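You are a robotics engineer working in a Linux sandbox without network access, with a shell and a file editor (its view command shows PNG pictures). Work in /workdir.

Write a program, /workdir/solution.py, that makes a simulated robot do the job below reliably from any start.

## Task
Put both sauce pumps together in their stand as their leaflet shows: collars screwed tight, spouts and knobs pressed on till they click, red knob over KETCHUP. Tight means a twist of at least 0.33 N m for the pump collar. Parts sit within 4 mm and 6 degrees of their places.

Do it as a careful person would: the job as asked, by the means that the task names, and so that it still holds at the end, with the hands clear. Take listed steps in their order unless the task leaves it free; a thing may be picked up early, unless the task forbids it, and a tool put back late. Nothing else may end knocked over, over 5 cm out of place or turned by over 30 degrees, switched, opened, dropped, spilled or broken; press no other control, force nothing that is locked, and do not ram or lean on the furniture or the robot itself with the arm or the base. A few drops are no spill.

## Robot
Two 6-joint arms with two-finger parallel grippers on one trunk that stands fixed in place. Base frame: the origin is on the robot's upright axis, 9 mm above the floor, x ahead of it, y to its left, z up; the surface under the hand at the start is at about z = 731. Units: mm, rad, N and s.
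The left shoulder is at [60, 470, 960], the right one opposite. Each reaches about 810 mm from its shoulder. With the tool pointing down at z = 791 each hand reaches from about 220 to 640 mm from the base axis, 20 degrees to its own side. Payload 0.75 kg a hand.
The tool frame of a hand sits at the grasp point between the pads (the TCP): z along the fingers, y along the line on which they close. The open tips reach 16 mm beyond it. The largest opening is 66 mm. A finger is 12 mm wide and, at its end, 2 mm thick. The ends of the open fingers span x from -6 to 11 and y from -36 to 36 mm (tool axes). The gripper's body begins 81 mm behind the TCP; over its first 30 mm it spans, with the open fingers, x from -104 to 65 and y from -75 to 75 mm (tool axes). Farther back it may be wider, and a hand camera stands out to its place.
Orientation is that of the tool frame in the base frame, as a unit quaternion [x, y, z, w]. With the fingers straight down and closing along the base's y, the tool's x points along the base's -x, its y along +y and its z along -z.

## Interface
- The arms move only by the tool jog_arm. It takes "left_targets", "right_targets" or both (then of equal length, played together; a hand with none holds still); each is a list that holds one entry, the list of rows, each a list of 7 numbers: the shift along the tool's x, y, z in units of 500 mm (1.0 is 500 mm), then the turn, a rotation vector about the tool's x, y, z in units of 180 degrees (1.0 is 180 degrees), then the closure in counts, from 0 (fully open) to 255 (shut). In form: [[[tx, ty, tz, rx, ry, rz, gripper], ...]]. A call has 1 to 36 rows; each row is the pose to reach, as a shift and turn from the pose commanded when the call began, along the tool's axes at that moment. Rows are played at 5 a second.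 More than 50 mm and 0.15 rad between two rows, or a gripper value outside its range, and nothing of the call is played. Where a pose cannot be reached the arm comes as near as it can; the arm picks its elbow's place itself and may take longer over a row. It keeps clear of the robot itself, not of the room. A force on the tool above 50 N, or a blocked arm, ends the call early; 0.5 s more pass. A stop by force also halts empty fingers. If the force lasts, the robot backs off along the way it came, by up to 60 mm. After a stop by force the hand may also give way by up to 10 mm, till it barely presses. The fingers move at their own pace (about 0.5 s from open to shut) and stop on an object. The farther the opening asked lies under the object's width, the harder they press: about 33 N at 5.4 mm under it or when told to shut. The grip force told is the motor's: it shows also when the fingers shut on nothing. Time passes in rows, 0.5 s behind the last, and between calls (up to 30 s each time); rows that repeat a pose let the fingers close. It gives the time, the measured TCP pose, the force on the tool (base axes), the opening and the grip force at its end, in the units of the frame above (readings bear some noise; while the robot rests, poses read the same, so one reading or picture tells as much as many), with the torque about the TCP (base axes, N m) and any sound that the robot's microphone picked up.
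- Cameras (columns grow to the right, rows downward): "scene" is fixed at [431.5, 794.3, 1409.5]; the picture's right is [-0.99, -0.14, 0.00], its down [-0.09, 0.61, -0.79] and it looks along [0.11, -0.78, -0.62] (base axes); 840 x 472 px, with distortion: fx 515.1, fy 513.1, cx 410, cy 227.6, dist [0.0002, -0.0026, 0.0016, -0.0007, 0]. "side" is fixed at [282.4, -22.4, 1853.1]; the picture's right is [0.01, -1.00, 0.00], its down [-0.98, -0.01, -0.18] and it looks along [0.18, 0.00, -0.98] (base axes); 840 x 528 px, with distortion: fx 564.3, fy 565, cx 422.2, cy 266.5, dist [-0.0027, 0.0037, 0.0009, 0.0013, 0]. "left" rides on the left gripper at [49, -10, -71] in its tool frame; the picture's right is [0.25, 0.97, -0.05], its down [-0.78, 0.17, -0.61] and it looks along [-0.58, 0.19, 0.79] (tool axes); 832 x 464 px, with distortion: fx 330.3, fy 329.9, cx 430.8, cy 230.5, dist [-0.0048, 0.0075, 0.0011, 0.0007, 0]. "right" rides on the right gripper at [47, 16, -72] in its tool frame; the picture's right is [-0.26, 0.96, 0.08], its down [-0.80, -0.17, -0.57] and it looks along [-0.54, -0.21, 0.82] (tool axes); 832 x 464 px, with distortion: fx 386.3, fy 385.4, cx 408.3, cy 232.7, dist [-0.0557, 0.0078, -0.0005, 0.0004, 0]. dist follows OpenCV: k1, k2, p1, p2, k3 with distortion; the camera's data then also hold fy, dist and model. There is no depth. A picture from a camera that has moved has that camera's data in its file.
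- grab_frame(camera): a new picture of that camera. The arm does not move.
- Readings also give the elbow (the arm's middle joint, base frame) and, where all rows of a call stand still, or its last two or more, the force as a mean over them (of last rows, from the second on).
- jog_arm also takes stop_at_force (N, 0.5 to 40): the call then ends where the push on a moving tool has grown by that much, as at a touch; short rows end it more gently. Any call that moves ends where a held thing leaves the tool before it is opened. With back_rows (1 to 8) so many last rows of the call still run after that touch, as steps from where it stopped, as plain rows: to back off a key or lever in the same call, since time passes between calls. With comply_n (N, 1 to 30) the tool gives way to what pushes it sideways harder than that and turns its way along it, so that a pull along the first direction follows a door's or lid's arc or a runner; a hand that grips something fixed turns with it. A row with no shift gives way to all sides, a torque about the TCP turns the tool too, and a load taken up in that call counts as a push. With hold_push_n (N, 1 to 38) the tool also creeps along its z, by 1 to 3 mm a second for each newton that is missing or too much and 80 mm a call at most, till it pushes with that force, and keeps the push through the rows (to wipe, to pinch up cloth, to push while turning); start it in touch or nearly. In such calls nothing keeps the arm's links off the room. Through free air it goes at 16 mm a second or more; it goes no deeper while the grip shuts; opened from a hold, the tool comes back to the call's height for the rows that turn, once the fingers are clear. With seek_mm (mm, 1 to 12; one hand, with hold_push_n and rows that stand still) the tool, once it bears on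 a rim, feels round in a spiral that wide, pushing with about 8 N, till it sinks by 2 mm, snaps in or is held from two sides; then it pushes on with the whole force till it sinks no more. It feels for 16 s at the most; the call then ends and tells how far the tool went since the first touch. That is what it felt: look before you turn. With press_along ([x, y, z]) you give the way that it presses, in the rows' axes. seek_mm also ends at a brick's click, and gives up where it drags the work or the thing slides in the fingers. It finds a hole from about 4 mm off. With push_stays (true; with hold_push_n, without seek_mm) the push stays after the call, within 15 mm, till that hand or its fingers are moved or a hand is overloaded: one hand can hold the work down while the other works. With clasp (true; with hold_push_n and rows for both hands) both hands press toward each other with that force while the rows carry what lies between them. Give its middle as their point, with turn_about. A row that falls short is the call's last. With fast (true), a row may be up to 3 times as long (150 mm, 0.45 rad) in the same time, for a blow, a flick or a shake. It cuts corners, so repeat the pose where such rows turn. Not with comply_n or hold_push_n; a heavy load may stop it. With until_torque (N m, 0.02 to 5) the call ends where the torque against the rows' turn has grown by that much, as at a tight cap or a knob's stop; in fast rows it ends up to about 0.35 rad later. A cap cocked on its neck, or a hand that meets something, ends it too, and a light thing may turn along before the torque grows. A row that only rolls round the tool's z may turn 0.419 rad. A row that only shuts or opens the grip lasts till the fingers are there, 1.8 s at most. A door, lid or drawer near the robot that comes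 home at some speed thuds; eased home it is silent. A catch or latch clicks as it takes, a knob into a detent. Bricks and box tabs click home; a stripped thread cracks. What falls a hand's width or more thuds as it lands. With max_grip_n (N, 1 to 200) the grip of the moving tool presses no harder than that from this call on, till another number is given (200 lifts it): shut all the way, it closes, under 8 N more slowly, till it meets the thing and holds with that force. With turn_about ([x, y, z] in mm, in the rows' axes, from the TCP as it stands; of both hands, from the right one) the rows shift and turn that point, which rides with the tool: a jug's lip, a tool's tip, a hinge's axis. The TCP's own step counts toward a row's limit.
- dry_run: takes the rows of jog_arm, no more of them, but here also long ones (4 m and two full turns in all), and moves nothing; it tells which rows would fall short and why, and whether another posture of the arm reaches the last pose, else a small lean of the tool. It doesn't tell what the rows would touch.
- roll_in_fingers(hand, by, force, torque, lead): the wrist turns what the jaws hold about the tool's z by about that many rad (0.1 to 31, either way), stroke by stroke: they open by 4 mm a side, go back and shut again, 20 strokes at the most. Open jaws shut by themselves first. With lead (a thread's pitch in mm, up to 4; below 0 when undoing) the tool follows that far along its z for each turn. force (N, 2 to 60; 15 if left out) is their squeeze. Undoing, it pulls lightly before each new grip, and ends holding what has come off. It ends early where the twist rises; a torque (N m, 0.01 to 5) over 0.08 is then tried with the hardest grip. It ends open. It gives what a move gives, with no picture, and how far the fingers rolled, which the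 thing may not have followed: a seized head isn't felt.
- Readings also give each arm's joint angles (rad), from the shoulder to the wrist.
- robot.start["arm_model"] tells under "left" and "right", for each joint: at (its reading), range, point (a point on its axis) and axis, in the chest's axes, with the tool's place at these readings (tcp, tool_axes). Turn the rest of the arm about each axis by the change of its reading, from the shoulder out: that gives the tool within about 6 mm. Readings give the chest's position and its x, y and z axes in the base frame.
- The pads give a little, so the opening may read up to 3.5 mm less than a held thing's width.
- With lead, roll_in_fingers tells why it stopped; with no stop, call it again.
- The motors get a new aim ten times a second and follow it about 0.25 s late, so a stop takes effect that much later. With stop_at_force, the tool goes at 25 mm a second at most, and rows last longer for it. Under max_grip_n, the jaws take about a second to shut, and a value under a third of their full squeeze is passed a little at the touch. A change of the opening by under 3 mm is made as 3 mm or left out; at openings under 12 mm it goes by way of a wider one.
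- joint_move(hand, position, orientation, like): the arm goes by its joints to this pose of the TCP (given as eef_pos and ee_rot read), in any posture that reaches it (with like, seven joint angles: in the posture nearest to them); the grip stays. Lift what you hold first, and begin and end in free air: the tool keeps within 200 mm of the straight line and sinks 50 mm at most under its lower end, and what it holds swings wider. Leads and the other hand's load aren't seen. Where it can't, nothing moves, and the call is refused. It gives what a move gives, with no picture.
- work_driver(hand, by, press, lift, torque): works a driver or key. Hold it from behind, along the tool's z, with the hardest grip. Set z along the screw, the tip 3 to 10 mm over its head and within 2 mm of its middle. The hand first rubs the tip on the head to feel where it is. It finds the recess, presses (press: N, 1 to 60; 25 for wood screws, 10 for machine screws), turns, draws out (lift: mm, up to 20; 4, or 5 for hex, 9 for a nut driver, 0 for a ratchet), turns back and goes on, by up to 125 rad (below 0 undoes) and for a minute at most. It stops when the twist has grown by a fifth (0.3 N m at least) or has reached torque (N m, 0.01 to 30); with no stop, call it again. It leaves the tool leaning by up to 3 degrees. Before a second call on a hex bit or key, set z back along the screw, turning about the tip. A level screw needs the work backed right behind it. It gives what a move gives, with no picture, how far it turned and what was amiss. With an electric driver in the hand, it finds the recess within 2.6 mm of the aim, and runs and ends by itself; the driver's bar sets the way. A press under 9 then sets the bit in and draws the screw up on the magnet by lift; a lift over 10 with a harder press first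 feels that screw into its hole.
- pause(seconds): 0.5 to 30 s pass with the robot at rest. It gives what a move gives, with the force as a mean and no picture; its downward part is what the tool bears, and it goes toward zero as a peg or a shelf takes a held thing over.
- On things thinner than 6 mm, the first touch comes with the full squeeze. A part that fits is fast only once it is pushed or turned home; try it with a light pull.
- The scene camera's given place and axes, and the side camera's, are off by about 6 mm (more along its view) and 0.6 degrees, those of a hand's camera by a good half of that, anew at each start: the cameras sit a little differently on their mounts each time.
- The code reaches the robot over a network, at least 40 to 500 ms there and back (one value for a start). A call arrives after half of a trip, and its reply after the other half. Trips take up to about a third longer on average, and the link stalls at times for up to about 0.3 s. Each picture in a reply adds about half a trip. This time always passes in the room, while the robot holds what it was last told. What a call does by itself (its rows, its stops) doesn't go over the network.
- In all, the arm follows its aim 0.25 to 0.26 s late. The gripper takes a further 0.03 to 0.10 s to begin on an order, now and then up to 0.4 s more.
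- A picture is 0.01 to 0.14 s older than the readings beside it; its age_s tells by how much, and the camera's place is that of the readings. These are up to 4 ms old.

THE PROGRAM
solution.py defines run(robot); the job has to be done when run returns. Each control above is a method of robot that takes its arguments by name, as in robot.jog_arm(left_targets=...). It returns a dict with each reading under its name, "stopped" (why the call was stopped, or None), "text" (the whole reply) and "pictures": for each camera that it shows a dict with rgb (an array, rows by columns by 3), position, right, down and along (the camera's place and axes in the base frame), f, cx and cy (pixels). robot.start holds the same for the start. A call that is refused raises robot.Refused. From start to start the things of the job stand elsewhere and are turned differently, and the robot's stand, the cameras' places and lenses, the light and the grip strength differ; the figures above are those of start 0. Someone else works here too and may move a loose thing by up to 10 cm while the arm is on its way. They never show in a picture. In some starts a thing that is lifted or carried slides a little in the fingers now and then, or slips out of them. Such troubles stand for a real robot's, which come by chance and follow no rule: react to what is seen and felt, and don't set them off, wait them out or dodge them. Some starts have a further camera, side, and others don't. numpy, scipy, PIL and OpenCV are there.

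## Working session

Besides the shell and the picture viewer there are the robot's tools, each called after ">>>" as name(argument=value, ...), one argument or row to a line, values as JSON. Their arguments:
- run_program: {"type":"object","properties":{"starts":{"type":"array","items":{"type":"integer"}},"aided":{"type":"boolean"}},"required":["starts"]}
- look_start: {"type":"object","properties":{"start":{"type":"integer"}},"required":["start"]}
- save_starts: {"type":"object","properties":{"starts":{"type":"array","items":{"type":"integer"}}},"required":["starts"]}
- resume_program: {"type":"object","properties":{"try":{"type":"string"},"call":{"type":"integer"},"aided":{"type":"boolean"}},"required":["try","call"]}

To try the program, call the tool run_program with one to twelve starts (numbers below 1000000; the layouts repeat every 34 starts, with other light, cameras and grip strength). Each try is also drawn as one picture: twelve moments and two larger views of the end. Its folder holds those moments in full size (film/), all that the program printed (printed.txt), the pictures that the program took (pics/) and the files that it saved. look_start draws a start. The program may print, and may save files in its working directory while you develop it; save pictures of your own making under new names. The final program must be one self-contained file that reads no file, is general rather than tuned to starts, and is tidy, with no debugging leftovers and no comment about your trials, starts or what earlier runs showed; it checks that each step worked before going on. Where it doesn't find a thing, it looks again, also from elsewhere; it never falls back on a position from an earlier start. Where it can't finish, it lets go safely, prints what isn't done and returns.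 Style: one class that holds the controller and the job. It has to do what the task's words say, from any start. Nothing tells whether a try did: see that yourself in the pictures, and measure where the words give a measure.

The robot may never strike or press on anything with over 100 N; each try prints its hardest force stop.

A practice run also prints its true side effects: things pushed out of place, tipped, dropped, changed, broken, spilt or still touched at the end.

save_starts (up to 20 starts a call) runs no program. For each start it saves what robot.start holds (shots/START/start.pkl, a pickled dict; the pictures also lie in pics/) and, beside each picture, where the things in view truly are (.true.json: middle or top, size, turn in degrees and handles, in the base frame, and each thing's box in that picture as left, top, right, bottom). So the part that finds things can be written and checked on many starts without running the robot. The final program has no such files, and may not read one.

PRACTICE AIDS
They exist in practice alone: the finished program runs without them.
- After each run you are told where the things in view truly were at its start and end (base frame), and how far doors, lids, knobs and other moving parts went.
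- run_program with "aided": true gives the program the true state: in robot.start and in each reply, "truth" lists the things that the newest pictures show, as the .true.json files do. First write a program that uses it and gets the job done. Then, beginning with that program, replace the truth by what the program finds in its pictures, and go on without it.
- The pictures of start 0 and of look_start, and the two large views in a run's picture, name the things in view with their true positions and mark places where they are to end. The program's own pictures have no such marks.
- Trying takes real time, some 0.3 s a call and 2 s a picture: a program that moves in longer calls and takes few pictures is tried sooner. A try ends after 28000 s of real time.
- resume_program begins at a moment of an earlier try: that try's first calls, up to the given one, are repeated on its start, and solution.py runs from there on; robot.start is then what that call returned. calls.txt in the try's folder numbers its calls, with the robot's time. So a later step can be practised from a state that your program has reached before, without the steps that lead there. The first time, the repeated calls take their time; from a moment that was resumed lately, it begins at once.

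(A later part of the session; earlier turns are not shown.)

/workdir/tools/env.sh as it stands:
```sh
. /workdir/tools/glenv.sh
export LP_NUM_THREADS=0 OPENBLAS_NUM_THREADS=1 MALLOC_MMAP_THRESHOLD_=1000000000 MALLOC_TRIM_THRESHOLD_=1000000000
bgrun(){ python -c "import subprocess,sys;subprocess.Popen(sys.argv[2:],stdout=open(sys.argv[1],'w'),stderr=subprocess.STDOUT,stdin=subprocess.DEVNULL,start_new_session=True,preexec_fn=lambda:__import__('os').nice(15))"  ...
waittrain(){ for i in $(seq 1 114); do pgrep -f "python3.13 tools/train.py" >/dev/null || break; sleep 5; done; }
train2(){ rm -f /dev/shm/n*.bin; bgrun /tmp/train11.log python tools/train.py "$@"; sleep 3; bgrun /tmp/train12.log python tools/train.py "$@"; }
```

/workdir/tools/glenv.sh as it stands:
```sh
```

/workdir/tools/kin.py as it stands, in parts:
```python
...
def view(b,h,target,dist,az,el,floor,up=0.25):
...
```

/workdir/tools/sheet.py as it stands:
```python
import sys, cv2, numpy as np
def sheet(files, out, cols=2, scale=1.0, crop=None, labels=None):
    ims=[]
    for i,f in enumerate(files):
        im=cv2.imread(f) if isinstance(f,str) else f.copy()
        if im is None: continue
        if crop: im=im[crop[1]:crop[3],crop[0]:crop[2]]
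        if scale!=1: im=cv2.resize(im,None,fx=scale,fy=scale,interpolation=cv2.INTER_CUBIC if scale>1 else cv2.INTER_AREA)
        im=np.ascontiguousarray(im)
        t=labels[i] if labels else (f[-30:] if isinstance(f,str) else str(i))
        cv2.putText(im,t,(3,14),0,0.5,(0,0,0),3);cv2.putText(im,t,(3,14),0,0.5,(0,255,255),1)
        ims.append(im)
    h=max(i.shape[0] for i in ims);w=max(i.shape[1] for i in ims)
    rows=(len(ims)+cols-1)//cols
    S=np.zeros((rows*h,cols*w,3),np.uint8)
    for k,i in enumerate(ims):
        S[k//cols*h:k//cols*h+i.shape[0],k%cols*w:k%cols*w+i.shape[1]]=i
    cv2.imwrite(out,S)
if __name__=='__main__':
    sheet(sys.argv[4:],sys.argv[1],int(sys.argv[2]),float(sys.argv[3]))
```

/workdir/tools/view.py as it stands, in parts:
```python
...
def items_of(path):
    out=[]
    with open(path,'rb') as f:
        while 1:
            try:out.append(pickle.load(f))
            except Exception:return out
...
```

View /workdir/v/a.png

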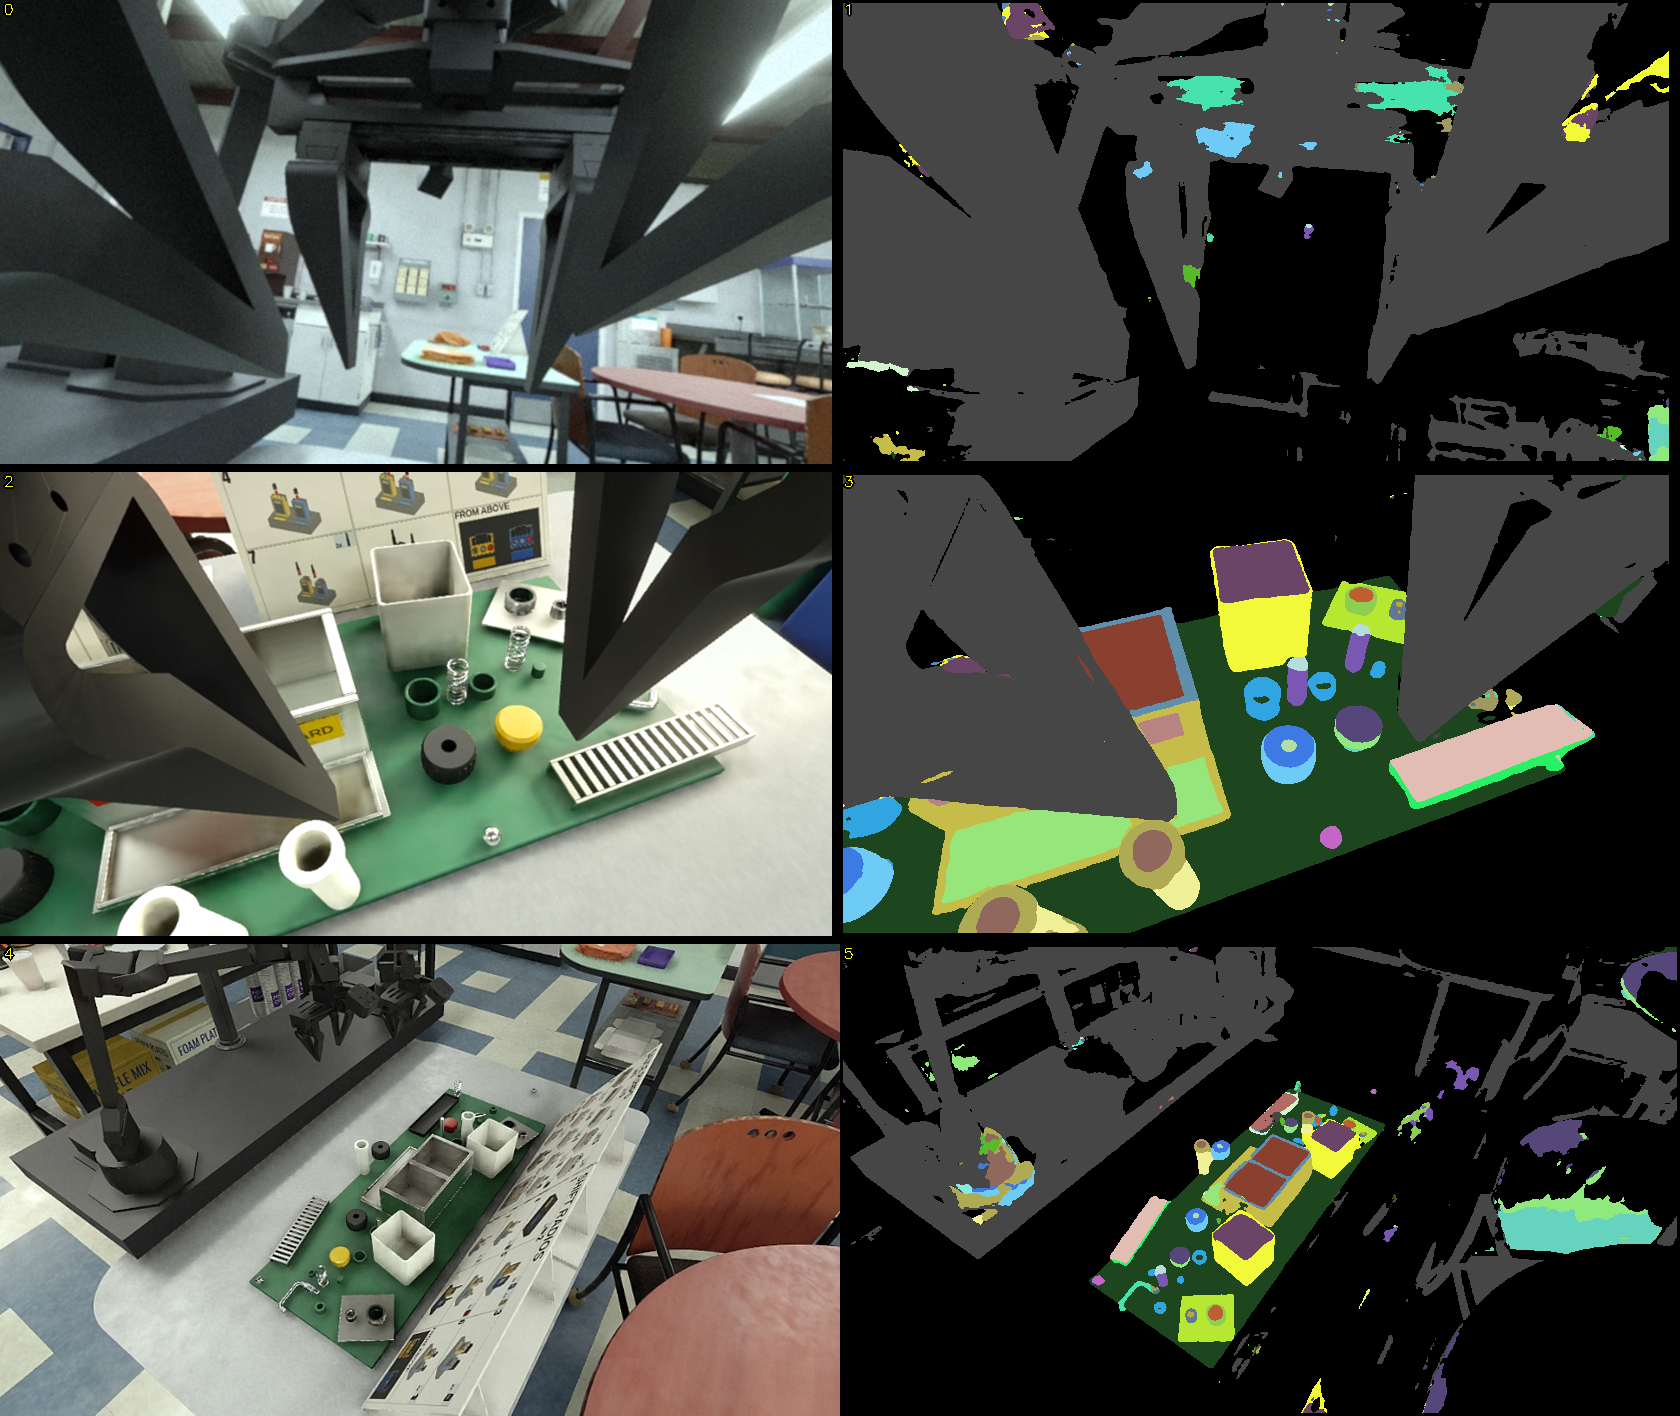

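>>> run_program(
  starts=[6,3,4,1],
  aided=true,
)

```text
start 6: the program ran to its end; ended at 61 s after 23 calls; force stops 0; side effects: none; picture: runs/015_start6/film.png
truly, at the start (base frame, mm): drip pan middle [424.0, 214.0, 766.0], turned 90.0 degrees; drip grate middle [436.0, -268.0, 767.0], turned 77.0 degrees; pump barrel middle [545.0, 140.0, 806.0], turned 100.0 degrees; valve ball middle [410.0, 27.0, 767.0], turned 162.0 degrees; pump spring middle [559.0, 247.0, 784.0], turned -17.0 degrees; pump plunger middle [544.0, 204.0, 795.0], turned 65.0 degrees; sauce jar middle [631.0, 181.0, 805.0], turned 167.0 degrees; pump lid middle [638.0, 308.0, 772.0], turned -97.0 degrees; pump barrel middle [550.0, -204.0, 806.0], turned 112.0 degrees; valve ball middle [468.0, -417.0, 767.0], turned 115.0 degrees; pump spring middle [518.0, -342.0, 784.0], turned 156.0 degrees; pump plunger middle [563.0, -291.0, 795.0], turned 161.0 degrees; sauce jar middle [636.0, -216.0, 805.0], turned -3.0 degrees; pump lid middle [644.0, -376.0, 772.0], turned 83.0 degrees; pump collar middle [484.0, 149.0, 772.0], turned -149.0 degrees; pump spout middle [520.0, 336.0, 787.0], turned -89.0 degrees
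truly, at the end (base frame, mm): drip pan middle [384.0, 171.0, 766.0], turned 88.0 degrees; drip grate middle [436.0, -268.0, 767.0], turned 77.0 degrees; pump barrel middle [545.0, 140.0, 806.0], turned 100.0 degrees; valve ball middle [410.0, 27.0, 767.0], turned 162.0 degrees; pump spring middle [559.0, 247.0, 784.0], turned -17.0 degrees; pump plunger middle [544.0, 204.0, 795.0], turned 65.0 degrees; sauce jar middle [631.0, 181.0, 805.0], turned 167.0 degrees; pump lid middle [638.0, 308.0, 772.0], turned -97.0 degrees; pump barrel middle [550.0, -204.0, 806.0], turned 112.0 degrees; valve ball middle [468.0, -417.0, 767.0], turned 115.0 degrees; pump spring middle [518.0, -342.0, 784.0], turned 156.0 degrees; pump plunger middle [563.0, -291.0, 795.0], turned 161.0 degrees; sauce jar middle [636.0, -216.0, 805.0], turned -3.0 degrees; pump lid middle [644.0, -376.0, 772.0], turned 83.0 degrees; pump collar middle [484.0, 149.0, 772.0], turned -149.0 degrees; pump spout middle [520.0, 336.0, 787.0], turned -89.0 degrees
orkdir/build/sol.py", line 991, in drive
    stopped = self.play(arm, links(arm.shoulder, np.r_[aims, aims[-1:]])[3], **options)
  File "/workdir/build/sol.py", line 977, in play
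    raise RuntimeError(f"the {arm.hand} arm was stopped: {reply['stopped']}")
RuntimeError: the left arm was stopped: stopped in row 8 (left hand): the held thing left the tool; the commanded pose is now the measured one

calls 23 time 60 cpu 15 seated 0

start 3: the program ran to its end; ended at 104 s after 60 calls; force stops 0; side effects: sp grate is still touched; picture: runs/015_start3/film.png
truly, at the start (base frame, mm): drip pan middle [487.0, 221.0, 753.0], turned 92.0 degrees; drip grate middle [499.0, -254.0, 754.0], turned 92.0 degrees; pump barrel middle [606.0, 141.0, 791.0], turned 146.0 degrees; valve ball middle [473.0, 346.0, 754.0], turned 27.0 degrees; pump spring middle [588.0, 275.0, 769.0], turned 140.0 degrees; pump plunger middle [414.0, 30.0, 744.0], turned -94.0 degrees; sauce jar middle [685.0, 145.0, 789.0], turned 180.0 degrees; pump lid middle [690.0, 274.0, 758.0], turned 75.0 degrees; pump barrel middle [617.0, -187.0, 791.0], turned 112.0 degrees; valve ball middle [544.0, -402.0, 754.0], turned 24.0 degrees; pump spring middle [576.0, -317.0, 769.0], turned 90.0 degrees; pump plunger middle [606.0, -268.0, 780.0], turned -9.0 degrees; sauce jar middle [700.0, -201.0, 789.0], turned 85.0 degrees; pump lid middle [710.0, -319.0, 758.0], turned 12.0 degrees; pump collar middle [548.0, 136.0, 758.0], turned -10.0 degrees; pump spout middle [597.0, 342.0, 753.0], turned 164.0 degrees
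truly, at the end (base frame, mm): drip pan middle [545.0, -24.0, 760.0], turned 92.0 degrees; drip grate middle [508.0, -244.0, 754.0], turned 95.0 degrees; pump barrel middle [606.0, 141.0, 791.0], turned 146.0 degrees; valve ball middle [473.0, 346.0, 754.0], turned 27.0 degrees; pump spring middle [588.0, 275.0, 769.0], turned 140.0 degrees; pump plunger middle [414.0, 30.0, 744.0], turned -94.0 degrees; sauce jar middle [685.0, 145.0, 789.0], turned 180.0 degrees; pump lid middle [690.0, 274.0, 758.0], turned 75.0 degrees; pump barrel middle [617.0, -187.0, 791.0], turned 112.0 degrees; valve ball middle [544.0, -401.0, 754.0], turned 24.0 degrees; pump spring middle [576.0, -317.0, 769.0], turned 90.0 degrees; pump plunger middle [606.0, -268.0, 780.0], turned -9.0 degrees; sauce jar middle [700.0, -201.0, 789.0], turned 85.0 degrees; pump lid middle [710.0, -319.0, 758.0], turned 12.0 degrees; pump collar middle [548.0, 136.0, 758.0], turned -10.0 degrees; pump spout middle [597.0, 342.0, 753.0], turned 164.0 degrees
 ~~~~~~~~~^^^^^^^^^^^^^^^^^^^^^^^^^^^
  File "/workdir/tools/dev.py", line 64, in g
    try:r=f(c,*a,**k)
          ~^^^^^^^^^^
  File "/workdir/build/sol.py", line 1307, in pick
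    self.check_grip(arm)
    ~~~~~~~~~~~~~~~^^^^^
  File "/workdir/build/sol.py", line 1314, in check_grip
    raise RuntimeError(f"the {arm.held.kind.name} is not in the grip")
RuntimeError: the grate is not in the grip

calls 60 time 104 cpu 19 seated 1

start 4: the program ran to its end; ended at 395 s after 190 calls; force stops 8, the hardest at 53 N; side effects: sp lid k is still touched; picture: runs/015_start4/film.png
truly, at the start (base frame, mm): drip pan middle [400.0, 256.0, 755.0], turned 115.0 degrees; drip grate middle [391.0, -350.0, 756.0], turned 78.0 degrees; pump barrel middle [545.0, 125.0, 793.0], turned 13.0 degrees; valve ball middle [535.0, 240.0, 756.0], turned 150.0 degrees; pump spring middle [469.0, 137.0, 772.0], turned 71.0 degrees; pump plunger middle [415.0, 112.0, 783.0], turned -51.0 degrees; sauce jar middle [625.0, 162.0, 792.0], turned -57.0 degrees; pump lid middle [625.0, 287.0, 760.0], turned 94.0 degrees; pump barrel middle [541.0, -208.0, 793.0], turned -113.0 degrees; valve ball middle [561.0, -257.0, 756.0], turned -86.0 degrees; pump spring middle [589.0, -316.0, 772.0], turned 111.0 degrees; pump plunger middle [401.0, 53.0, 783.0], turned -151.0 degrees; sauce jar middle [635.0, -250.0, 792.0], turned -108.0 degrees; pump lid middle [619.0, -418.0, 760.0], turned -15.0 degrees; pump collar middle [392.0, -73.0, 761.0], turned 145.0 degrees; pump spout middle [500.0, 325.0, 755.0], turned -145.0 degrees
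truly, at the end (base frame, mm): drip pan middle [475.0, -41.0, 762.0], turned -91.0 degrees; drip grate middle [410.0, -343.0, 756.0], turned 79.0 degrees; pump barrel middle [546.0, 125.0, 793.0], turned 13.0 degrees; valve ball middle [535.0, 241.0, 756.0], turned 150.0 degrees; pump spring middle [470.0, 137.0, 772.0], turned 72.0 degrees; pump plunger middle [415.0, 112.0, 783.0], turned -51.0 degrees; sauce jar middle [564.0, 8.0, 799.0], turned -91.0 degrees; pump lid middle [298.0, 18.0, 779.0], turned -1.0 degrees; pump barrel middle [542.0, -208.0, 793.0], turned -113.0 degrees; valve ball middle [562.0, -257.0, 756.0], turned -86.0 degrees; pump spring middle [590.0, -315.0, 772.0], turned 111.0 degrees; pump plunger middle [402.0, 53.0, 783.0], turned -151.0 degrees; sauce jar middle [563.0, -92.0, 799.0], turned -90.0 degrees; pump lid middle [620.0, -418.0, 760.0], turned -15.0 degrees; pump collar middle [392.0, -73.0, 761.0], turned 145.0 degrees; pump spout middle [500.0, 325.0, 755.0], turned -145.0 degrees
the right arm was stopped: stopped in row 3 (right hand): the force on the tool passed its limit at 51 N (the readings are from after the stop); the commanded pose is now the measured one
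the right arm was stopped: stopped in row 3 (right hand): the force on the tool passed its limit at 50 N (the readings are from after the stop); the commanded pose is now the measured one
the right arm was stopped: stopped in row 3 (right hand): the force on the tool passed its limit at 50 N (the readings are from after the stop); the commanded pose is now the measured one
the right arm was stopped: stopped in row 3 (right hand): the force on the tool passed its limit at 53 N (the readings are from after the stop); the commanded pose is now the measured one
the right arm was stopped: stopped in row 3 (right hand): the force on the tool passed its limit at 50 N (the readings are from after the stop); the commanded pose is now the measured one
the right arm was stopped: stopped in row 3 (right hand): the force on the tool passed its limit at 50 N (the readings are from after the stop); the commanded pose is now the measured one
the right arm was stopped: stopped in row 3 (right hand): the force on the tool passed its limit at 50 N (the readings are from after the stop); the commanded pose is now the measured one
the right arm was stopped: stopped in row 3 (right hand): the force on the tool passed its limit at 50 N (the readings are from after the stop); the commanded pose is now the measured one
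~~~~~~~~^^^^^^^^^^^^^^^^^^^^^
  File "/workdir/tools/dev.py", line 64, in g
    try:r=f(c,*a,**k)
          ~^^^^^^^^^^
  File "/workdir/build/sol.py", line 1346, in set_down
    self.check_held(arm, arm.hand)
    ~~~~~~~~~~~~~~~^^^^^^^^^^^^^^^
  File "/workdir/build/sol.py", line 1323, in check_held
    raise RuntimeError(f"the {arm.held.kind.name} has slipped")
RuntimeError: the lid has slipped

calls 190 time 393 cpu 30 seated 3

start 1: the program ran to its end; ended at 101 s after 32 calls; force stops 0; side effects: sp drip is still touched; picture: runs/015_start1/film.png
truly, at the start (base frame, mm): drip pan middle [426.0, 138.0, 765.0], turned -110.0 degrees; drip grate middle [450.0, -305.0, 766.0], turned 89.0 degrees; pump barrel middle [525.0, 214.0, 804.0], turned -126.0 degrees; valve ball middle [538.0, 289.0, 766.0], turned -65.0 degrees; pump spring middle [504.0, 297.0, 782.0], turned -37.0 degrees; pump plunger middle [446.0, -10.0, 793.0], turned -144.0 degrees; sauce jar middle [669.0, 130.0, 802.0], turned -78.0 degrees; pump lid middle [672.0, 336.0, 770.0], turned 158.0 degrees; pump barrel middle [437.0, -101.0, 804.0], turned -172.0 degrees; valve ball middle [566.0, -261.0, 766.0], turned 109.0 degrees; pump spring middle [570.0, -436.0, 782.0], turned -150.0 degrees; pump plunger middle [434.0, -164.0, 793.0], turned 129.0 degrees; sauce jar middle [657.0, -243.0, 802.0], turned -22.0 degrees; pump lid middle [642.0, -369.0, 770.0], turned -28.0 degrees; pump collar middle [544.0, 144.0, 771.0], turned -114.0 degrees; pump spout middle [446.0, 327.0, 760.0], turned 18.0 degrees
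truly, at the end (base frame, mm): drip pan middle [501.0, -52.0, 792.0], turned -90.0 degrees; drip grate middle [450.0, -305.0, 766.0], turned 89.0 degrees; pump barrel middle [525.0, 214.0, 804.0], turned -126.0 degrees; valve ball middle [538.0, 289.0, 766.0], turned -65.0 degrees; pump spring middle [504.0, 297.0, 782.0], turned -37.0 degrees; pump plunger middle [446.0, -10.0, 793.0], turned -144.0 degrees; sauce jar middle [669.0, 130.0, 802.0], turned -78.0 degrees; pump lid middle [672.0, 336.0, 770.0], turned 158.0 degrees; pump barrel middle [437.0, -101.0, 804.0], turned -172.0 degrees; valve ball middle [566.0, -261.0, 766.0], turned 109.0 degrees; pump spring middle [570.0, -436.0, 782.0], turned -150.0 degrees; pump plunger middle [434.0, -164.0, 793.0], turned 129.0 degrees; sauce jar middle [657.0, -243.0, 802.0], turned -22.0 degrees; pump lid middle [642.0, -369.0, 770.0], turned -28.0 degrees; pump collar middle [544.0, 144.0, 771.0], turned -114.0 degrees; pump spout middle [446.0, 327.0, 760.0], turned 18.0 degrees
the left arm does not reach that far

    ~~~~~~~~~~~^^^^^^^^^^^^^^^
  File "/workdir/tools/dev.py", line 64, in g
    try:r=f(c,*a,**k)
          ~^^^^^^^^^^
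  File "/workdir/build/sol.py", line 1388, in insert
    self.check_held(arm, *cameras)
    ~~~~~~~~~~~~~~~^^^^^^^^^^^^^^^
  File "/workdir/build/sol.py", line 1323, in check_held
    raise RuntimeError(f"the {arm.held.kind.name} has slipped")
RuntimeError: the pan has slipped

calls 32 time 97 cpu 15 seated 0
```

```bash
cd /workdir; cut -c1-170 runs/015_start3/trace.txt | head -85; grep -v " find " runs/015_start6/trace.txt | cut -c1-170 | sed -n 24,40p
```

```text
   0    0.0  survey
   0    0.0   find_stand scene,right,left,side
   0    0.0    look side stand 0.67  (0.2s)
   0    0.0    look scene stand 0.53  (0.7s)
   0    0.0    look right stand 0.71  (0.2s)
   0    0.0    look left stand 0.74  (0.2s)
   0    0.0    -> True
   1    3.2   get_in_step left [ 278.4   82.3 1061.6] t3 a138 err [ 0.3  0.4 -0. ] 
   2    3.9   get_in_step right [ 368.8 -201.4 1023. ] t3 a-79 err [-0.8 -0.5 -0.2] 
   2    3.9   look_round left
   3    9.5    travel left [461.  113.7 847.7] t15 a138 err [-0.6  0.3  0.7] 
   4    9.5    look left stand 0.81  (0.2s)
   5   13.7    travel left [532.3 254.6 904.6] t10 a-177 err [ 0.7 -0.6 -0. ] 
   6   13.7    look left stand 0.64  (0.2s)
   7   18.4    travel left [554.3 387.2 905.6] t5 a-63 err [-0.3 -0.6 -0.3] 
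   8   18.4    look left stand 0.59  (0.7s)
   8   18.4   look_round right
   9   24.7    travel right [ 508.6 -128.5  924.9] t0 a-127 err [-1.2  0.1  0.2] 
  10   24.7    look right stand 0.66  (0.2s)
  11   28.6    travel right [ 555.2 -304.2  906.5] t10 a-179 err [-0.   0.5  1.1] 
  12   28.6    look right stand 0.63  (0.2s)
  13   33.2    travel right [ 588.5 -433.3  905.3] t5 a70 err [ 0.1  0.9 -0.4] 
  14   33.2    look right stand 0.53  (0.7s)
  14   33.2   find pan#23 True 0.78 [482.  222.  746.4] tilt 0.0 yaw 2.1 
  14   33.2   find grate#24 True 0.72 [ 498.  -253.1  746.2] tilt 0.0 yaw 2.8 (0.4s)
  14   33.2   find jar#25 True 0.42 [ 742.2 -201.4  787.6] tilt 89.6 yaw -4.6 (0.5s)
  14   33.2   find jar#26 True 0.79 [680.3 147.8 746.4] tilt 0.0 yaw -89.7 (0.5s)
  14   33.2   find lid#27 True 0.91 [683.8 276.5 746.4] tilt 0.0 yaw 165.2 (0.5s)
  14   33.2   find lid#28 True 0.77 [ 709.  -315.6  746.2] tilt 0.0 yaw 102.5 (0.5s)
  14   33.2   find barrel#29 True 0.54 [ 615.7 -184.   746.2] tilt 0.0 yaw -120.1 
  14   33.2   find barrel#30 True 0.78 [601.6 142.7 746.4] tilt 0.0 yaw -102.5 (0.3s)
  14   33.2   find spout#31 True 0.46 [626.7 328.2 753. ] tilt 90.5 yaw 19.4 
  14   33.2   find spout#32 True 0.39 [ 616.6 -353.7  753.9] tilt 86.3 yaw 117.2 
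  14   33.2   find plunger#33 True 0.54 [ 604.7 -265.3  746.2] tilt 0.0 yaw -4.8 
  14   33.2   find plunger#34 False 0.00 [627.3 -20.2 746.3] tilt 0.0 yaw 2.5 
  14   33.2   find collar#35 True 0.77 [543.6 137.7 746.4] tilt 0.0 yaw 150.8 (0.5s)
  14   33.2   find collar#36 True 0.65 [ 473.  -137.3  746.3] tilt 0.0 yaw 26.1 (0.5s)
  14   33.2   find spring#37 True 0.65 [ 575.4 -315.   745.7] tilt 0.0 yaw -84.5 
  14   33.2   find spring#38 True 0.79 [582.7 276.3 746. ] tilt 0.0 yaw 98.4 
  14   33.2   find knob#39 True 0.63 [ 555.2 -270.4  746.2] tilt 0.0 yaw 178.8 
  14   33.2   find knob#40 True 0.83 [549.6 234.2 746.4] tilt 0.0 yaw 104.8 
  14   33.2   find ball#41 True 0.52 [466.2 346.  747.4] tilt 0.0 yaw 2.5 
  14   33.2   find ball#42 True 0.64 [ 544.2 -399.9  746.2] tilt 0.0 yaw 2.5 
  14   33.2  redness stand 8 1 -> 0.64 
  14   33.2  redness stand 8 -1 -> 0.13 
  14   33.2  redness knob#39 34 -> 0.64 
  14   33.2  redness knob#40 34 -> 0.09 
  14   33.2  put_in pan 0
  14   33.2   choose pan 0 -> pan#23 
  14   33.2   plan pan#23 [540.3 -23.9 752.9] t180 a-94 4 -> {cost=11.07 arm=left grip=281 spot=None} 
  14   33.2   pick left pan#23 281
  15   45.6    travel left [457.6 254.4 813.8] t30 a-87 err [0.2 1.1 0.3] 
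  16   45.6    look left stand 0.37 pan23:0.63 plu33:0.21 spr37:0.00 kno39:0.32 (0.5s)
  16   45.6    close_in left [457.4 246.4 785.4] t30 a-88 1.20
  17   47.9     glide left [457.4 246.4 785.4] t30 a-88 err [-0.3  1.1 -0. ] [-0.2  0.1  0.5] F [-5.4  1.4  3. ] Mz -0.02 w 12.2
  18   48.9     glide left [457.4 246.4 785.4] t30 a-88 err [0.4 0.4 0.3] [-0.1  0.2 -0.1] F [-5.5  2.5  2.4] Mz 0.07 w 12.2
  19   48.9    look left stand 0.33 pan23:0.46 plu33:0.14 spr37:0.00 kno39:0.44 (0.4s)
  19   48.9    close_in left [457.8 242.2 769.6] t30 a-88 1.20
  20   50.8     glide left [457.8 242.2 769.6] t30 a-88 err [0.  1.1 0.2] [0.1 0.2 0.1] F [-4.3  2.1  2. ] Mz -0.01 w 12.2
  21   51.7    open_to left 0.00 -> 1.6
  22   53.5    glide left [457.8 242.2 804.6] t30 a-88 err [-0.5 -0.1 -0.5] [ 0.1 -0.2 -0.2] F [ 0.7  0.8 -5.3] Mz 0.01 w 1.6
  23   53.5    look left stand 0.42 pan23:0.40 (0.4s) held [481.7 221.2 779.8] tilt 0.2 yaw 2.1
  24   53.5    look left stand 0.43 pan23:0.43 (0.4s) held [481.6 221.  779.8] tilt 0.4 yaw 1.8
  24   53.5   insert left 0
  24   53.5    carry left [540.5 -23.9 752.8] t180 a-97 17.70
  26   64.9     travel left [514.7  -4.8 793.8] t29 a-88 err [-1.5 -1.4 -0.6] 
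  26   64.9    watch right [540.5 -23.9 756.3] arr(3, 6)
  27   70.9     travel right [418.  -89.4 860.2] t22 a42 err [ 0.8 -0.4 -0.1] 
  27   70.9     -> True
  29   70.9    look left right stand 0.58 pan23:0.42 jar25:0.35 jar26:0.03 bar29:0.14 (0.9s) held [538.3 -25.4 771. ] tilt 0.9 yaw 2.4
  29   70.9    close_in left [515.9  -2.7 783.8] t30 a-87 0.60
  30   73.3     glide left [515.9  -2.7 783.8] t30 a-87 err [-0.6  0.3 -2.8] [0.2 0.4 0.5] F [ 0.9 -1.8  1.2] Mz 0.02 w 1.6
  31   74.5     glide left [515.9  -2.7 783.8] t30 a-87 err [-0.3  0.3  0.3] [-0.2  0.1 -0.2] F [ 7.1 -7.2 -3.6] Mz 0.04 w 1.6
  33   74.5    look left right stand 0.57 pan23:0.45 jar25:0.36 bar29:0.14 spr38:0.00 (0.8s) held [539.  -23.6 760.4] tilt 0.4 yaw 1.9
  33   74.5    close_in left [516.1  -2.8 783.6] t29 a-86 0.60
  34   76.8     glide left [516.1  -2.8 783.6] t29 a-86 err [0.6 1.  1.1] [-0.1 -0.2 -0.5] F [-10.4   9.3   2.1] Mz 0.0 w 1.6
  35   77.7     glide left [516.1  -2.8 783.6] t29 a-86 err [1.6 1.  0.7] [-0.1  0.   0.1] F [-10.7   9.4   1. ] Mz -0.03 w 1.6
  36   78.7     glide left [516.1  -2.8 783.6] t29 a-86 err [ 1.1  0.9 -0.6] [-0.  -0.2  0.3] F [ 12.4 -10.4  -4.2] Mz -0.01 w 1.6
  37   79.7     glide left [516.1  -2.8 783.6] t29 a-86 err [-0.9 -0.8  1. ] [ 0.1 -0.  -0.2] F [-9.6  8.8  1.4] Mz -0.06 w 1.6
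  39   79.7    look left right stand 0.56 pan23:0.40 jar25:0.44 bar29:0.18 spr38:0.00 (0.9s) held [538.6 -24.6 760.9] tilt 0.1 yaw 2.1
  39   79.7    close_in left [516.2  -2.7 783.4] t29 a-86 0.60
  40   81.7     glide left [516.2  -2.7 783.4] t29 a-86 err [-0.5 -0.6 -0.9] [-0.2  0.1 -0.2] F [-10.4   8.6   1.6] Mz -0.01 w 1.6
  41   82.6     glide left [516.2  -2.7 783.4] t29 a-86 err [ 0.3 -0.9  1.6] [-0.1 -0.  -0.2] F [ 7.6 -6.6 -4.1] Mz -0.08 w 1.6
  42   83.6     glide left [516.2  -2.7 783.4] t29 a-86 err [ 0.4 -0.5  0.3] [-0.1 -0.1  0.1] F [ 11.3 -10.5  -3.9] Mz -0.02 w 1.6
  43   84.5     glide left [516.2  -2.7 783.4] t29 a-86 err [-1.6  1.1 -0.5] [0.2 0.3 0.1] F [-0.6  0.8 -3.6] Mz -0.07 w 1.6
  14   35.2  redness stand 8 1 -> 0.54 
  14   35.2  redness stand 8 -1 -> 0.06 
  14   35.2  redness knob#39 34 -> 0.48 
  14   35.2  redness knob#40 34 -> 0.10 
  14   35.2  put_in pan 0
  14   35.2   choose pan 0 -> pan#23 
  14   35.2   plan pan#23 [478.5 -32.9 764.3] t180 a95 4 -> {cost=7.93 arm=left grip=221 spot=None} 
  14   35.2   pick left pan#23 221
  15   47.9    travel left [401.1 221.3 824.8] t20 a-90 err [-1.1  0.1 -0.7] 
  16   47.9    look left stand 0.56 pan23:0.97 spr37:0.00 (0.4s)
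  16   47.9    close_in left [401.9 216.8 796.9] t20 a-90 1.20
  17   50.7     glide left [401.9 216.8 796.9] t20 a-90 err [-1.   0.5  0. ] [0.  0.3 0.2] F [-1.1  0.5  2.4] Mz -0.04 w 12.9
  18   50.7    look left stand 0.52 pan23:0.85 spr37:0.12 kno39:0.53 (0.4s)
  18   50.7    close_in left [401.9 214.2 780.8] t20 a-90 1.20
  19   53.1     glide left [401.9 214.2 780.8] t20 a-90 err [-0.5 -0.  -0. ] [-0.1  0.2 -0. ] F [-4.7  3.1  3.1] Mz 0.03 w 12.9
  20   54.4    open_to left 0.00 -> 2.0
  21   56.6    glide left [401.9 214.2 815.8] t20 a-90 err [-0.6  0.2 -0.7] [ 0.2  0.1 -0.3] F [-0.1 -0.6 -4.4] Mz -0.04 w 2.0
```

```bash
cd /workdir; . tools/env.sh; grep -v " find " runs/015_start6/trace.txt | cut -c1-170 | sed -n 41,47p;  grep -A14 "put_in grate" runs/015_start3/trace.txt | cut -c1-170; grep -A12 "put_in grate" runs/015_start4/trace.txt | cut -c1-170;  python tools/view.py 015_3 16,23,29 mode=ol
```

```text
  22   56.6    look left stand 0.63 pan23:0.78 (0.2s) held [426.4 214.9 791.7] tilt 1.8 yaw 0.4
  22   56.6   insert left 0
  22   56.6    carry left [478.5 -32.9 764.2] t180 a89 17.70
  23   60.4      !! stopped in row 8 (left hand): the held thing left the tool; the commanded pose is now the measured one
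  23   60.4      xx travel RuntimeError('the left arm was stopped: stopped in row 8 (left hand): the held thing left the tool; the commanded pose is now the measured one'
  23   60.4     xx carry RuntimeError('the left arm was stopped: stopped in row 8 (left hand): the held thing left the tool; the commanded pose is now the measured one')
  23   60.4    xx insert RuntimeError('the left arm was stopped: stopped in row 8 (left hand): the held thing left the tool; the commanded pose is now the measured one')
  51   91.1  put_in grate 0
  51   91.1   choose grate 0 -> grate#24 
  51   91.1   plan grate#24 [541.5 -23.1 756.3] t180 a-93 4 -> {cost=4.96 arm=right grip=77 spot=None} 
  51   91.1   pick right grate#24 77
  52   95.7    travel right [ 486.4 -252.3  816.7] t25 a3 err [0.8 0.4 1.5] 
  53   95.7    look right stand 0.64 pan23:0.16 gra24:0.99 jar25:0.31 lid28:0.56 plu33:0.52 (0.3s)
  53   95.7    close_in right [ 492.  -253.5  786.8] t25 a3 1.20
  54   97.9     glide right [ 492.  -253.5  786.8] t25 a3 err [-0.8  0.3 -1. ] [0.  0.2 0.1] F [-5.4 -2.5  3.5] Mz 0.01 w 35.0
  55   97.9    look right stand 0.65 gra24:0.86 jar25:0.40 lid28:0.43 plu33:0.41 bal42:0.52 (0.2s)
  55   97.9    close_in right [ 495.5 -253.2  771.1] t25 a3 1.20
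  56   99.5     glide right [ 495.5 -253.2  771.1] t25 a3 err [3.2 1.7 7.7] [ 0.3 -0.8  0.2] F [-6.8 -2.3 12.1] Mz -0.05 w 35.2
  57  100.7     glide right [ 495.5 -253.2  771.1] t25 a3 err [4.5 2.  7.7] [ 0.5 -1.   0.2] F [-3.5  0.5 17.7] Mz -0.17 w 35.2
  58  101.9     glide right [ 495.5 -253.2  771.1] t25 a3 err [4.5 2.1 7.7] [ 0.3 -1.4  0.2] F [-1.2 -0.5 21.5] Mz 0.09 w 35.2
  59  103.0     glide right [ 495.5 -253.2  771.1] t25 a3 err [4.7 1.9 7.6] [ 0.7 -0.9  0.3] F [-2.  -0.6 26.8] Mz -0.02 w 35.2
  60  104.2    open_to right 0.00 -> 0.0
  42  103.7  put_in grate 0
  42  103.7   choose grate 0 -> grate#24 
  42  103.7   plan grate#24 [474.3 -47.2 757.5] t180 a-89 4 -> {cost=2.75 arm=right grip=74 spot=None} 
  42  103.7   pick right grate#24 74
  43  110.7    travel right [ 384.8 -352.4  817.1] t10 a-13 err [-0.7  0.2 -0.3] 
  44  110.7    look right stand 0.67 gra24:0.70 lid28:0.59 bar30:0.10 (0.3s)
  44  110.7    close_in right [ 387.6 -353.4  788.2] t10 a-12 1.20
  45  114.2     glide right [ 387.6 -353.4  788.2] t10 a-12 err [-1.   0.3 -0.7] [-0.   0.4  0.5] F [-0.4  0.3  2.9] Mz 0.02 w 35.9
  46  115.5     glide right [ 387.6 -353.4  788.2] t10 a-12 err [0.8 0.2 0.1] [ 0.1 -0.3 -0.2] F [ 5.7  2.3 -3.2] Mz 0.05 w 35.9
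  47  115.5    look right stand 0.68 gra24:0.72 lid28:0.51 (0.2s)
  47  115.5    close_in right [ 388.9 -353.6  772.2] t10 a-12 1.20
  48  118.5     glide right [ 388.9 -353.6  772.2] t10 a-12 err [-0.1  0.2  6.9] [ 0.1 -0.1 -0.2] F [-14.6  -5.7  25.1] Mz -0.1 w 35.9
  49  120.1     glide right [ 388.9 -353.6  772.2] t10 a-12 err [0.9 0.2 6.4] [-0.1 -0.3  0.2] F [-21.8  -5.3  39.7] Mz 0.02 w 35.9[ WARN:0@0.289] global loadsave.cpp:275 findDecoder imread_('/workdir/runs/015_start3/pics/016_left.png'): can't open/read file: check file path/integrity
Traceback (most recent call last):
  File "/workdir/tools/view.py", line 42, in <module>
    for m in o.get('mode','o'):ims.append(draw(image(d,k),k,m,o.get('zoom'),float(o.get('r',60)),int(o.get('px',400))));lab.append(f"{k['n']} {k['name']}")
                                               ~~~~~^^^^^
  File "/workdir/tools/view.py", line 17, in image
    def image(d,k):return undist(cv2.imread(f"{d}/pics/{k['n']:03}_{k['name']}.png"),k['pic'])
                          ~~~~~~^^^^^^^^^^^^^^^^^^^^^^^^^^^^^^^^^^^^^^^^^^^^^^^^^^^^^^^^^^^^^^
  File "/workdir/tools/view.py", line 16, in undist
    return cv2.remap(bgr,*cv2.initUndistortRectifyMap(real,np.array(p.get('dist',np.zeros(5)),float),None,ideal,bgr.shape[1::-1],cv2.CV_32FC1),cv2.INTER_CUBIC,borderMode=cv2.BORDER_REPLICATE)
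                                                                                                                ^^^^^^^^^
AttributeError: 'NoneType' object has no attribute 'shape'
```

View /workdir/v/a.png

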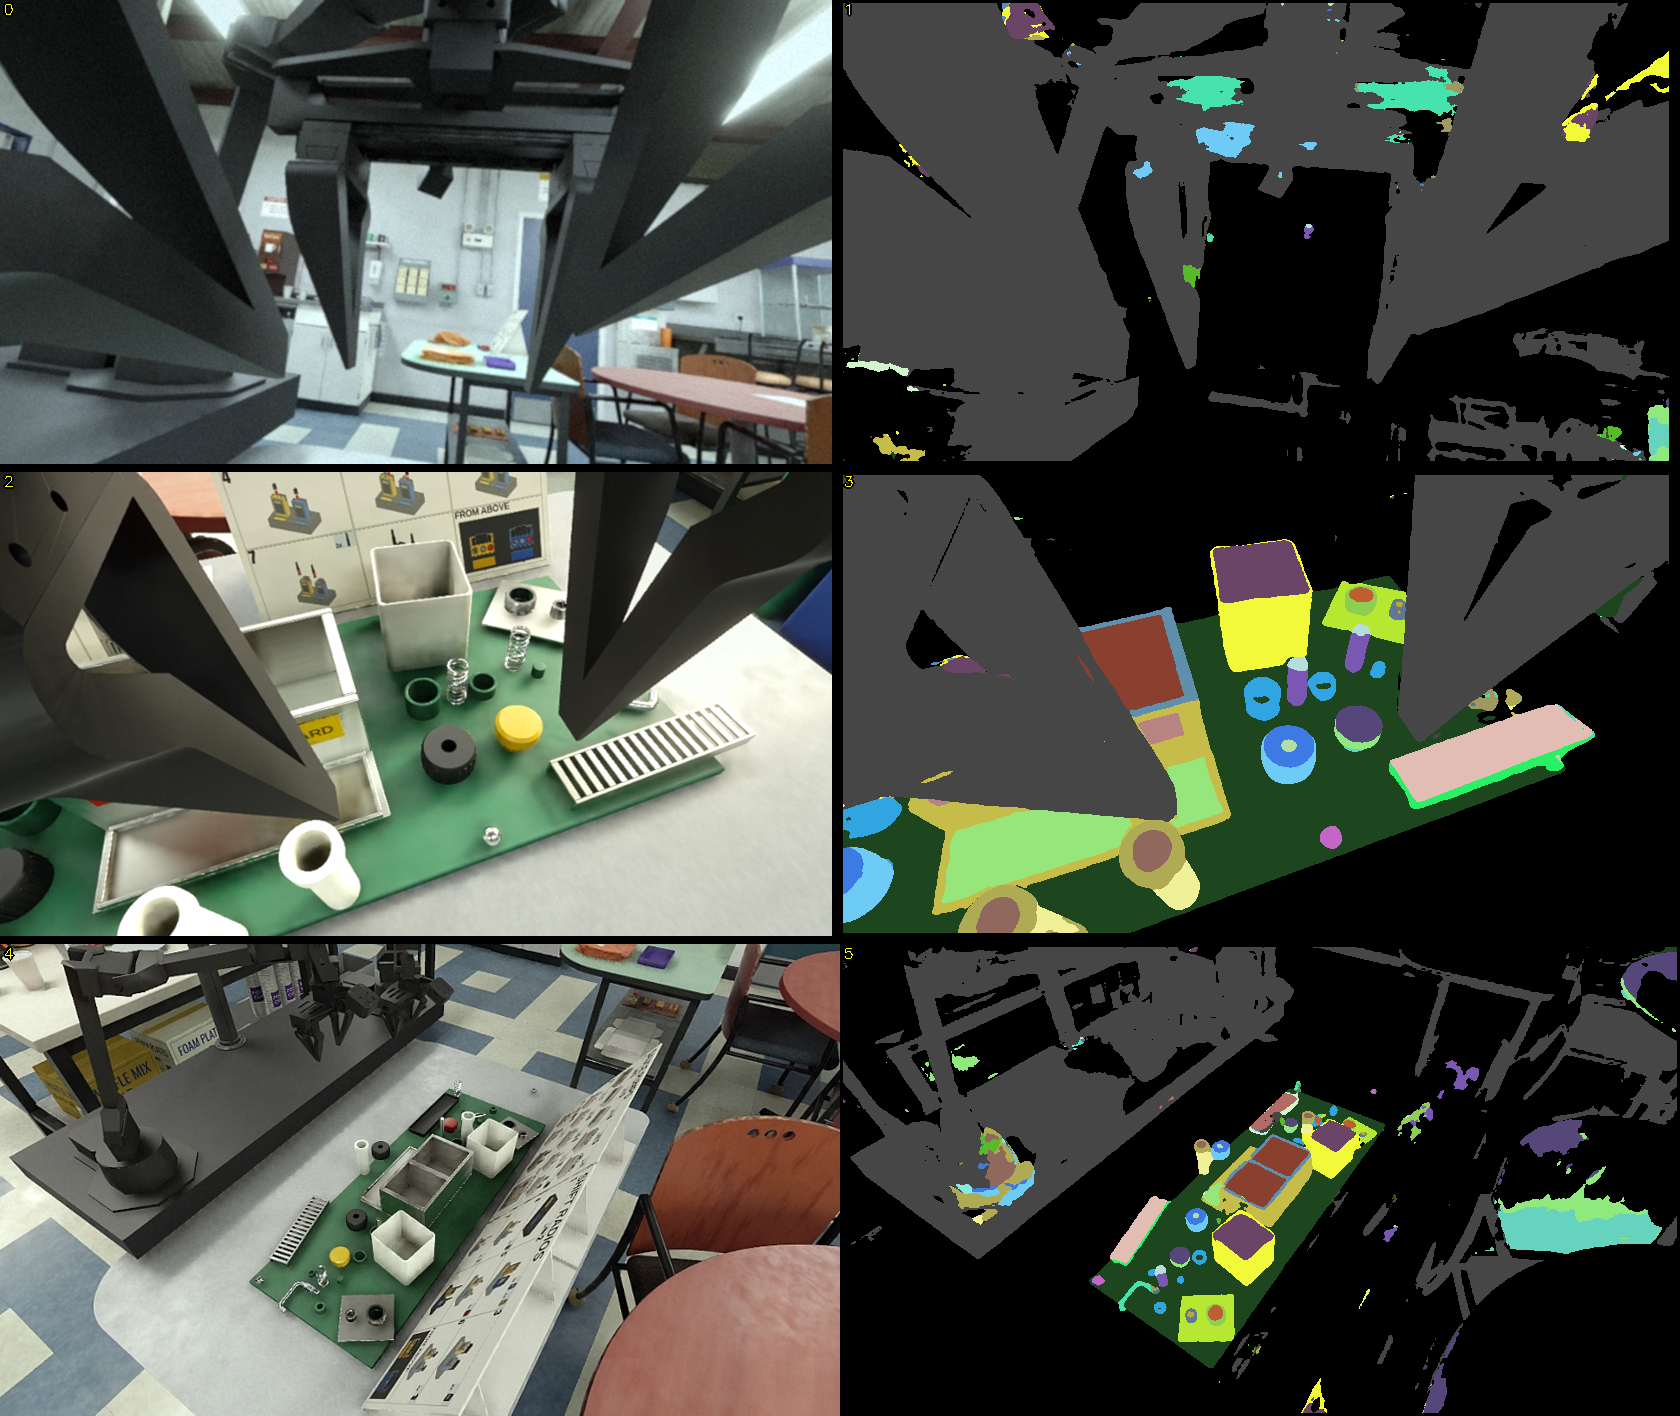

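```bash
cd /workdir; head -8 runs/015_start3/calls.txt; ls runs/015_start3/pics | grep png | tr '\n' ' '; ls runs/015_start4/pics | grep png | tr '\n' ' '; python - <<'EOF'
import sys;sys.path[:0]=['tools'];import view
C=view.items_of('runs/015_start6/calls.pkl');print(C[-1][3]['text'][:1500]);print(C[-1][3].keys(), C[-2][3].keys(),C[-2][3]['taken'])
EOF
```

```text
1 3.2 s joint_move
2 3.9 s joint_move
3 9.5 s jog_arm
4 9.6 s grab_frame
5 13.7 s jog_arm
6 13.8 s grab_frame
7 18.4 s jog_arm
8 18.4 s grab_frame
000_left.png 000_right.png 000_scene.png 000_side.png 005_left.png 007_left.png 010_left.png 013_right.png 015_right.png 018_right.png 021_left.png 024_left.png 029_left.png 030_left.png 036_left.png 037_right.png 040_left.png 041_right.png 047_left.png 048_right.png 054_left.png 055_right.png 061_left.png 062_right.png 065_right.png 067_right.png 000_left.png 000_right.png 000_scene.png 000_side.png 005_left.png 008_left.png 012_left.png 015_right.png 018_right.png 021_right.png 024_left.png 026_left.png 031_left.png 037_left.png 038_right.png 044_left.png 045_right.png 048_left.png 049_right.png 055_left.png 057_right.png 060_right.png 063_right.png 071_right.png 074_right.png 082_right.png 085_right.png 093_right.png 097_right.png 104_right.png 110_right.png 117_right.png 120_right.png 128_right.png 132_right.png 139_right.png 143_right.png 150_left.png 154_left.png 159_left.png 163_left.png 164_right.png 170_left.png 171_right.png 177_left.png 178_right.png 180_right.png 182_right.png 188_right.png 195_right.png 196_left.png 202_right.png 203_left.png 206_right.png 207_left.png 213_right.png 214_left.png 216_left.png 219_left.png 225_left.png 227_left.png 228_left.png time: 60.4
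left_eef_pos: [360.8, 150.9, 912.3]
left_ee_rot: [0.729, 0.641, -0.164, 0.175]
left_contact_force: [-2.5, 0.6, 0.1]
left_moment: [-0.04, -0.04, 0.1]
left_gripper_width: 0.0
left_grasp_force: 25.6
left_joint angles: [0.641, 0.206, 0.0, 1.897, 0.545, 0.824, -1.393]
left_elbow: [156.0, 398.1, 1240.9]
right_eef_pos: [514.6, -465.2, 927.2]
right_ee_rot: [-0.484, 0.874, 0.033, 0.036]
right_contact_force: [3.1, -0.3, 0.2]
right_moment: [0.02, 0.08, -0.02]
right_gripper_width: 66.0
right_grasp_force: 0.1
right_joint angles: [-0.031, 0.367, 0.0, 1.518, 0.099, 1.229, -1.075]
right_elbow: [223.1, -474.9, 1219.0]
left joints allow a turn about the tool's z of: [1.571, -4.363]
chest position: [0.1, -0.1, 960.0]
chest axes: [[1.0, 0.0, 0.0], [0.0, 1.0, 0.0], [0.0, 0.0, 1.0]]
stopped in row 8 (left hand): the held thing left the tool; the commanded pose is now the measured one
dict_keys(['stopped', 'text', 'time', 'left_eef_pos', 'left_ee_rot', 'left_contact_force', 'left_moment', 'left_gripper_width', 'left_grasp_force', 'left_joint angles', 'left_elbow', 'right_eef_pos', 'right_ee_rot', 'right_contact_force', 'right_moment', 'right_gripper_width', 'right_grasp_force', 'right_joint angles', 'right_elbow', "left joints allow a turn about the tool's z of", 'chest position', 'chest axes', 'stopped in row 8 (left hand)', 'truth']) dict_keys(['stopped', 'text', 'taken', 'truth']) 
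```

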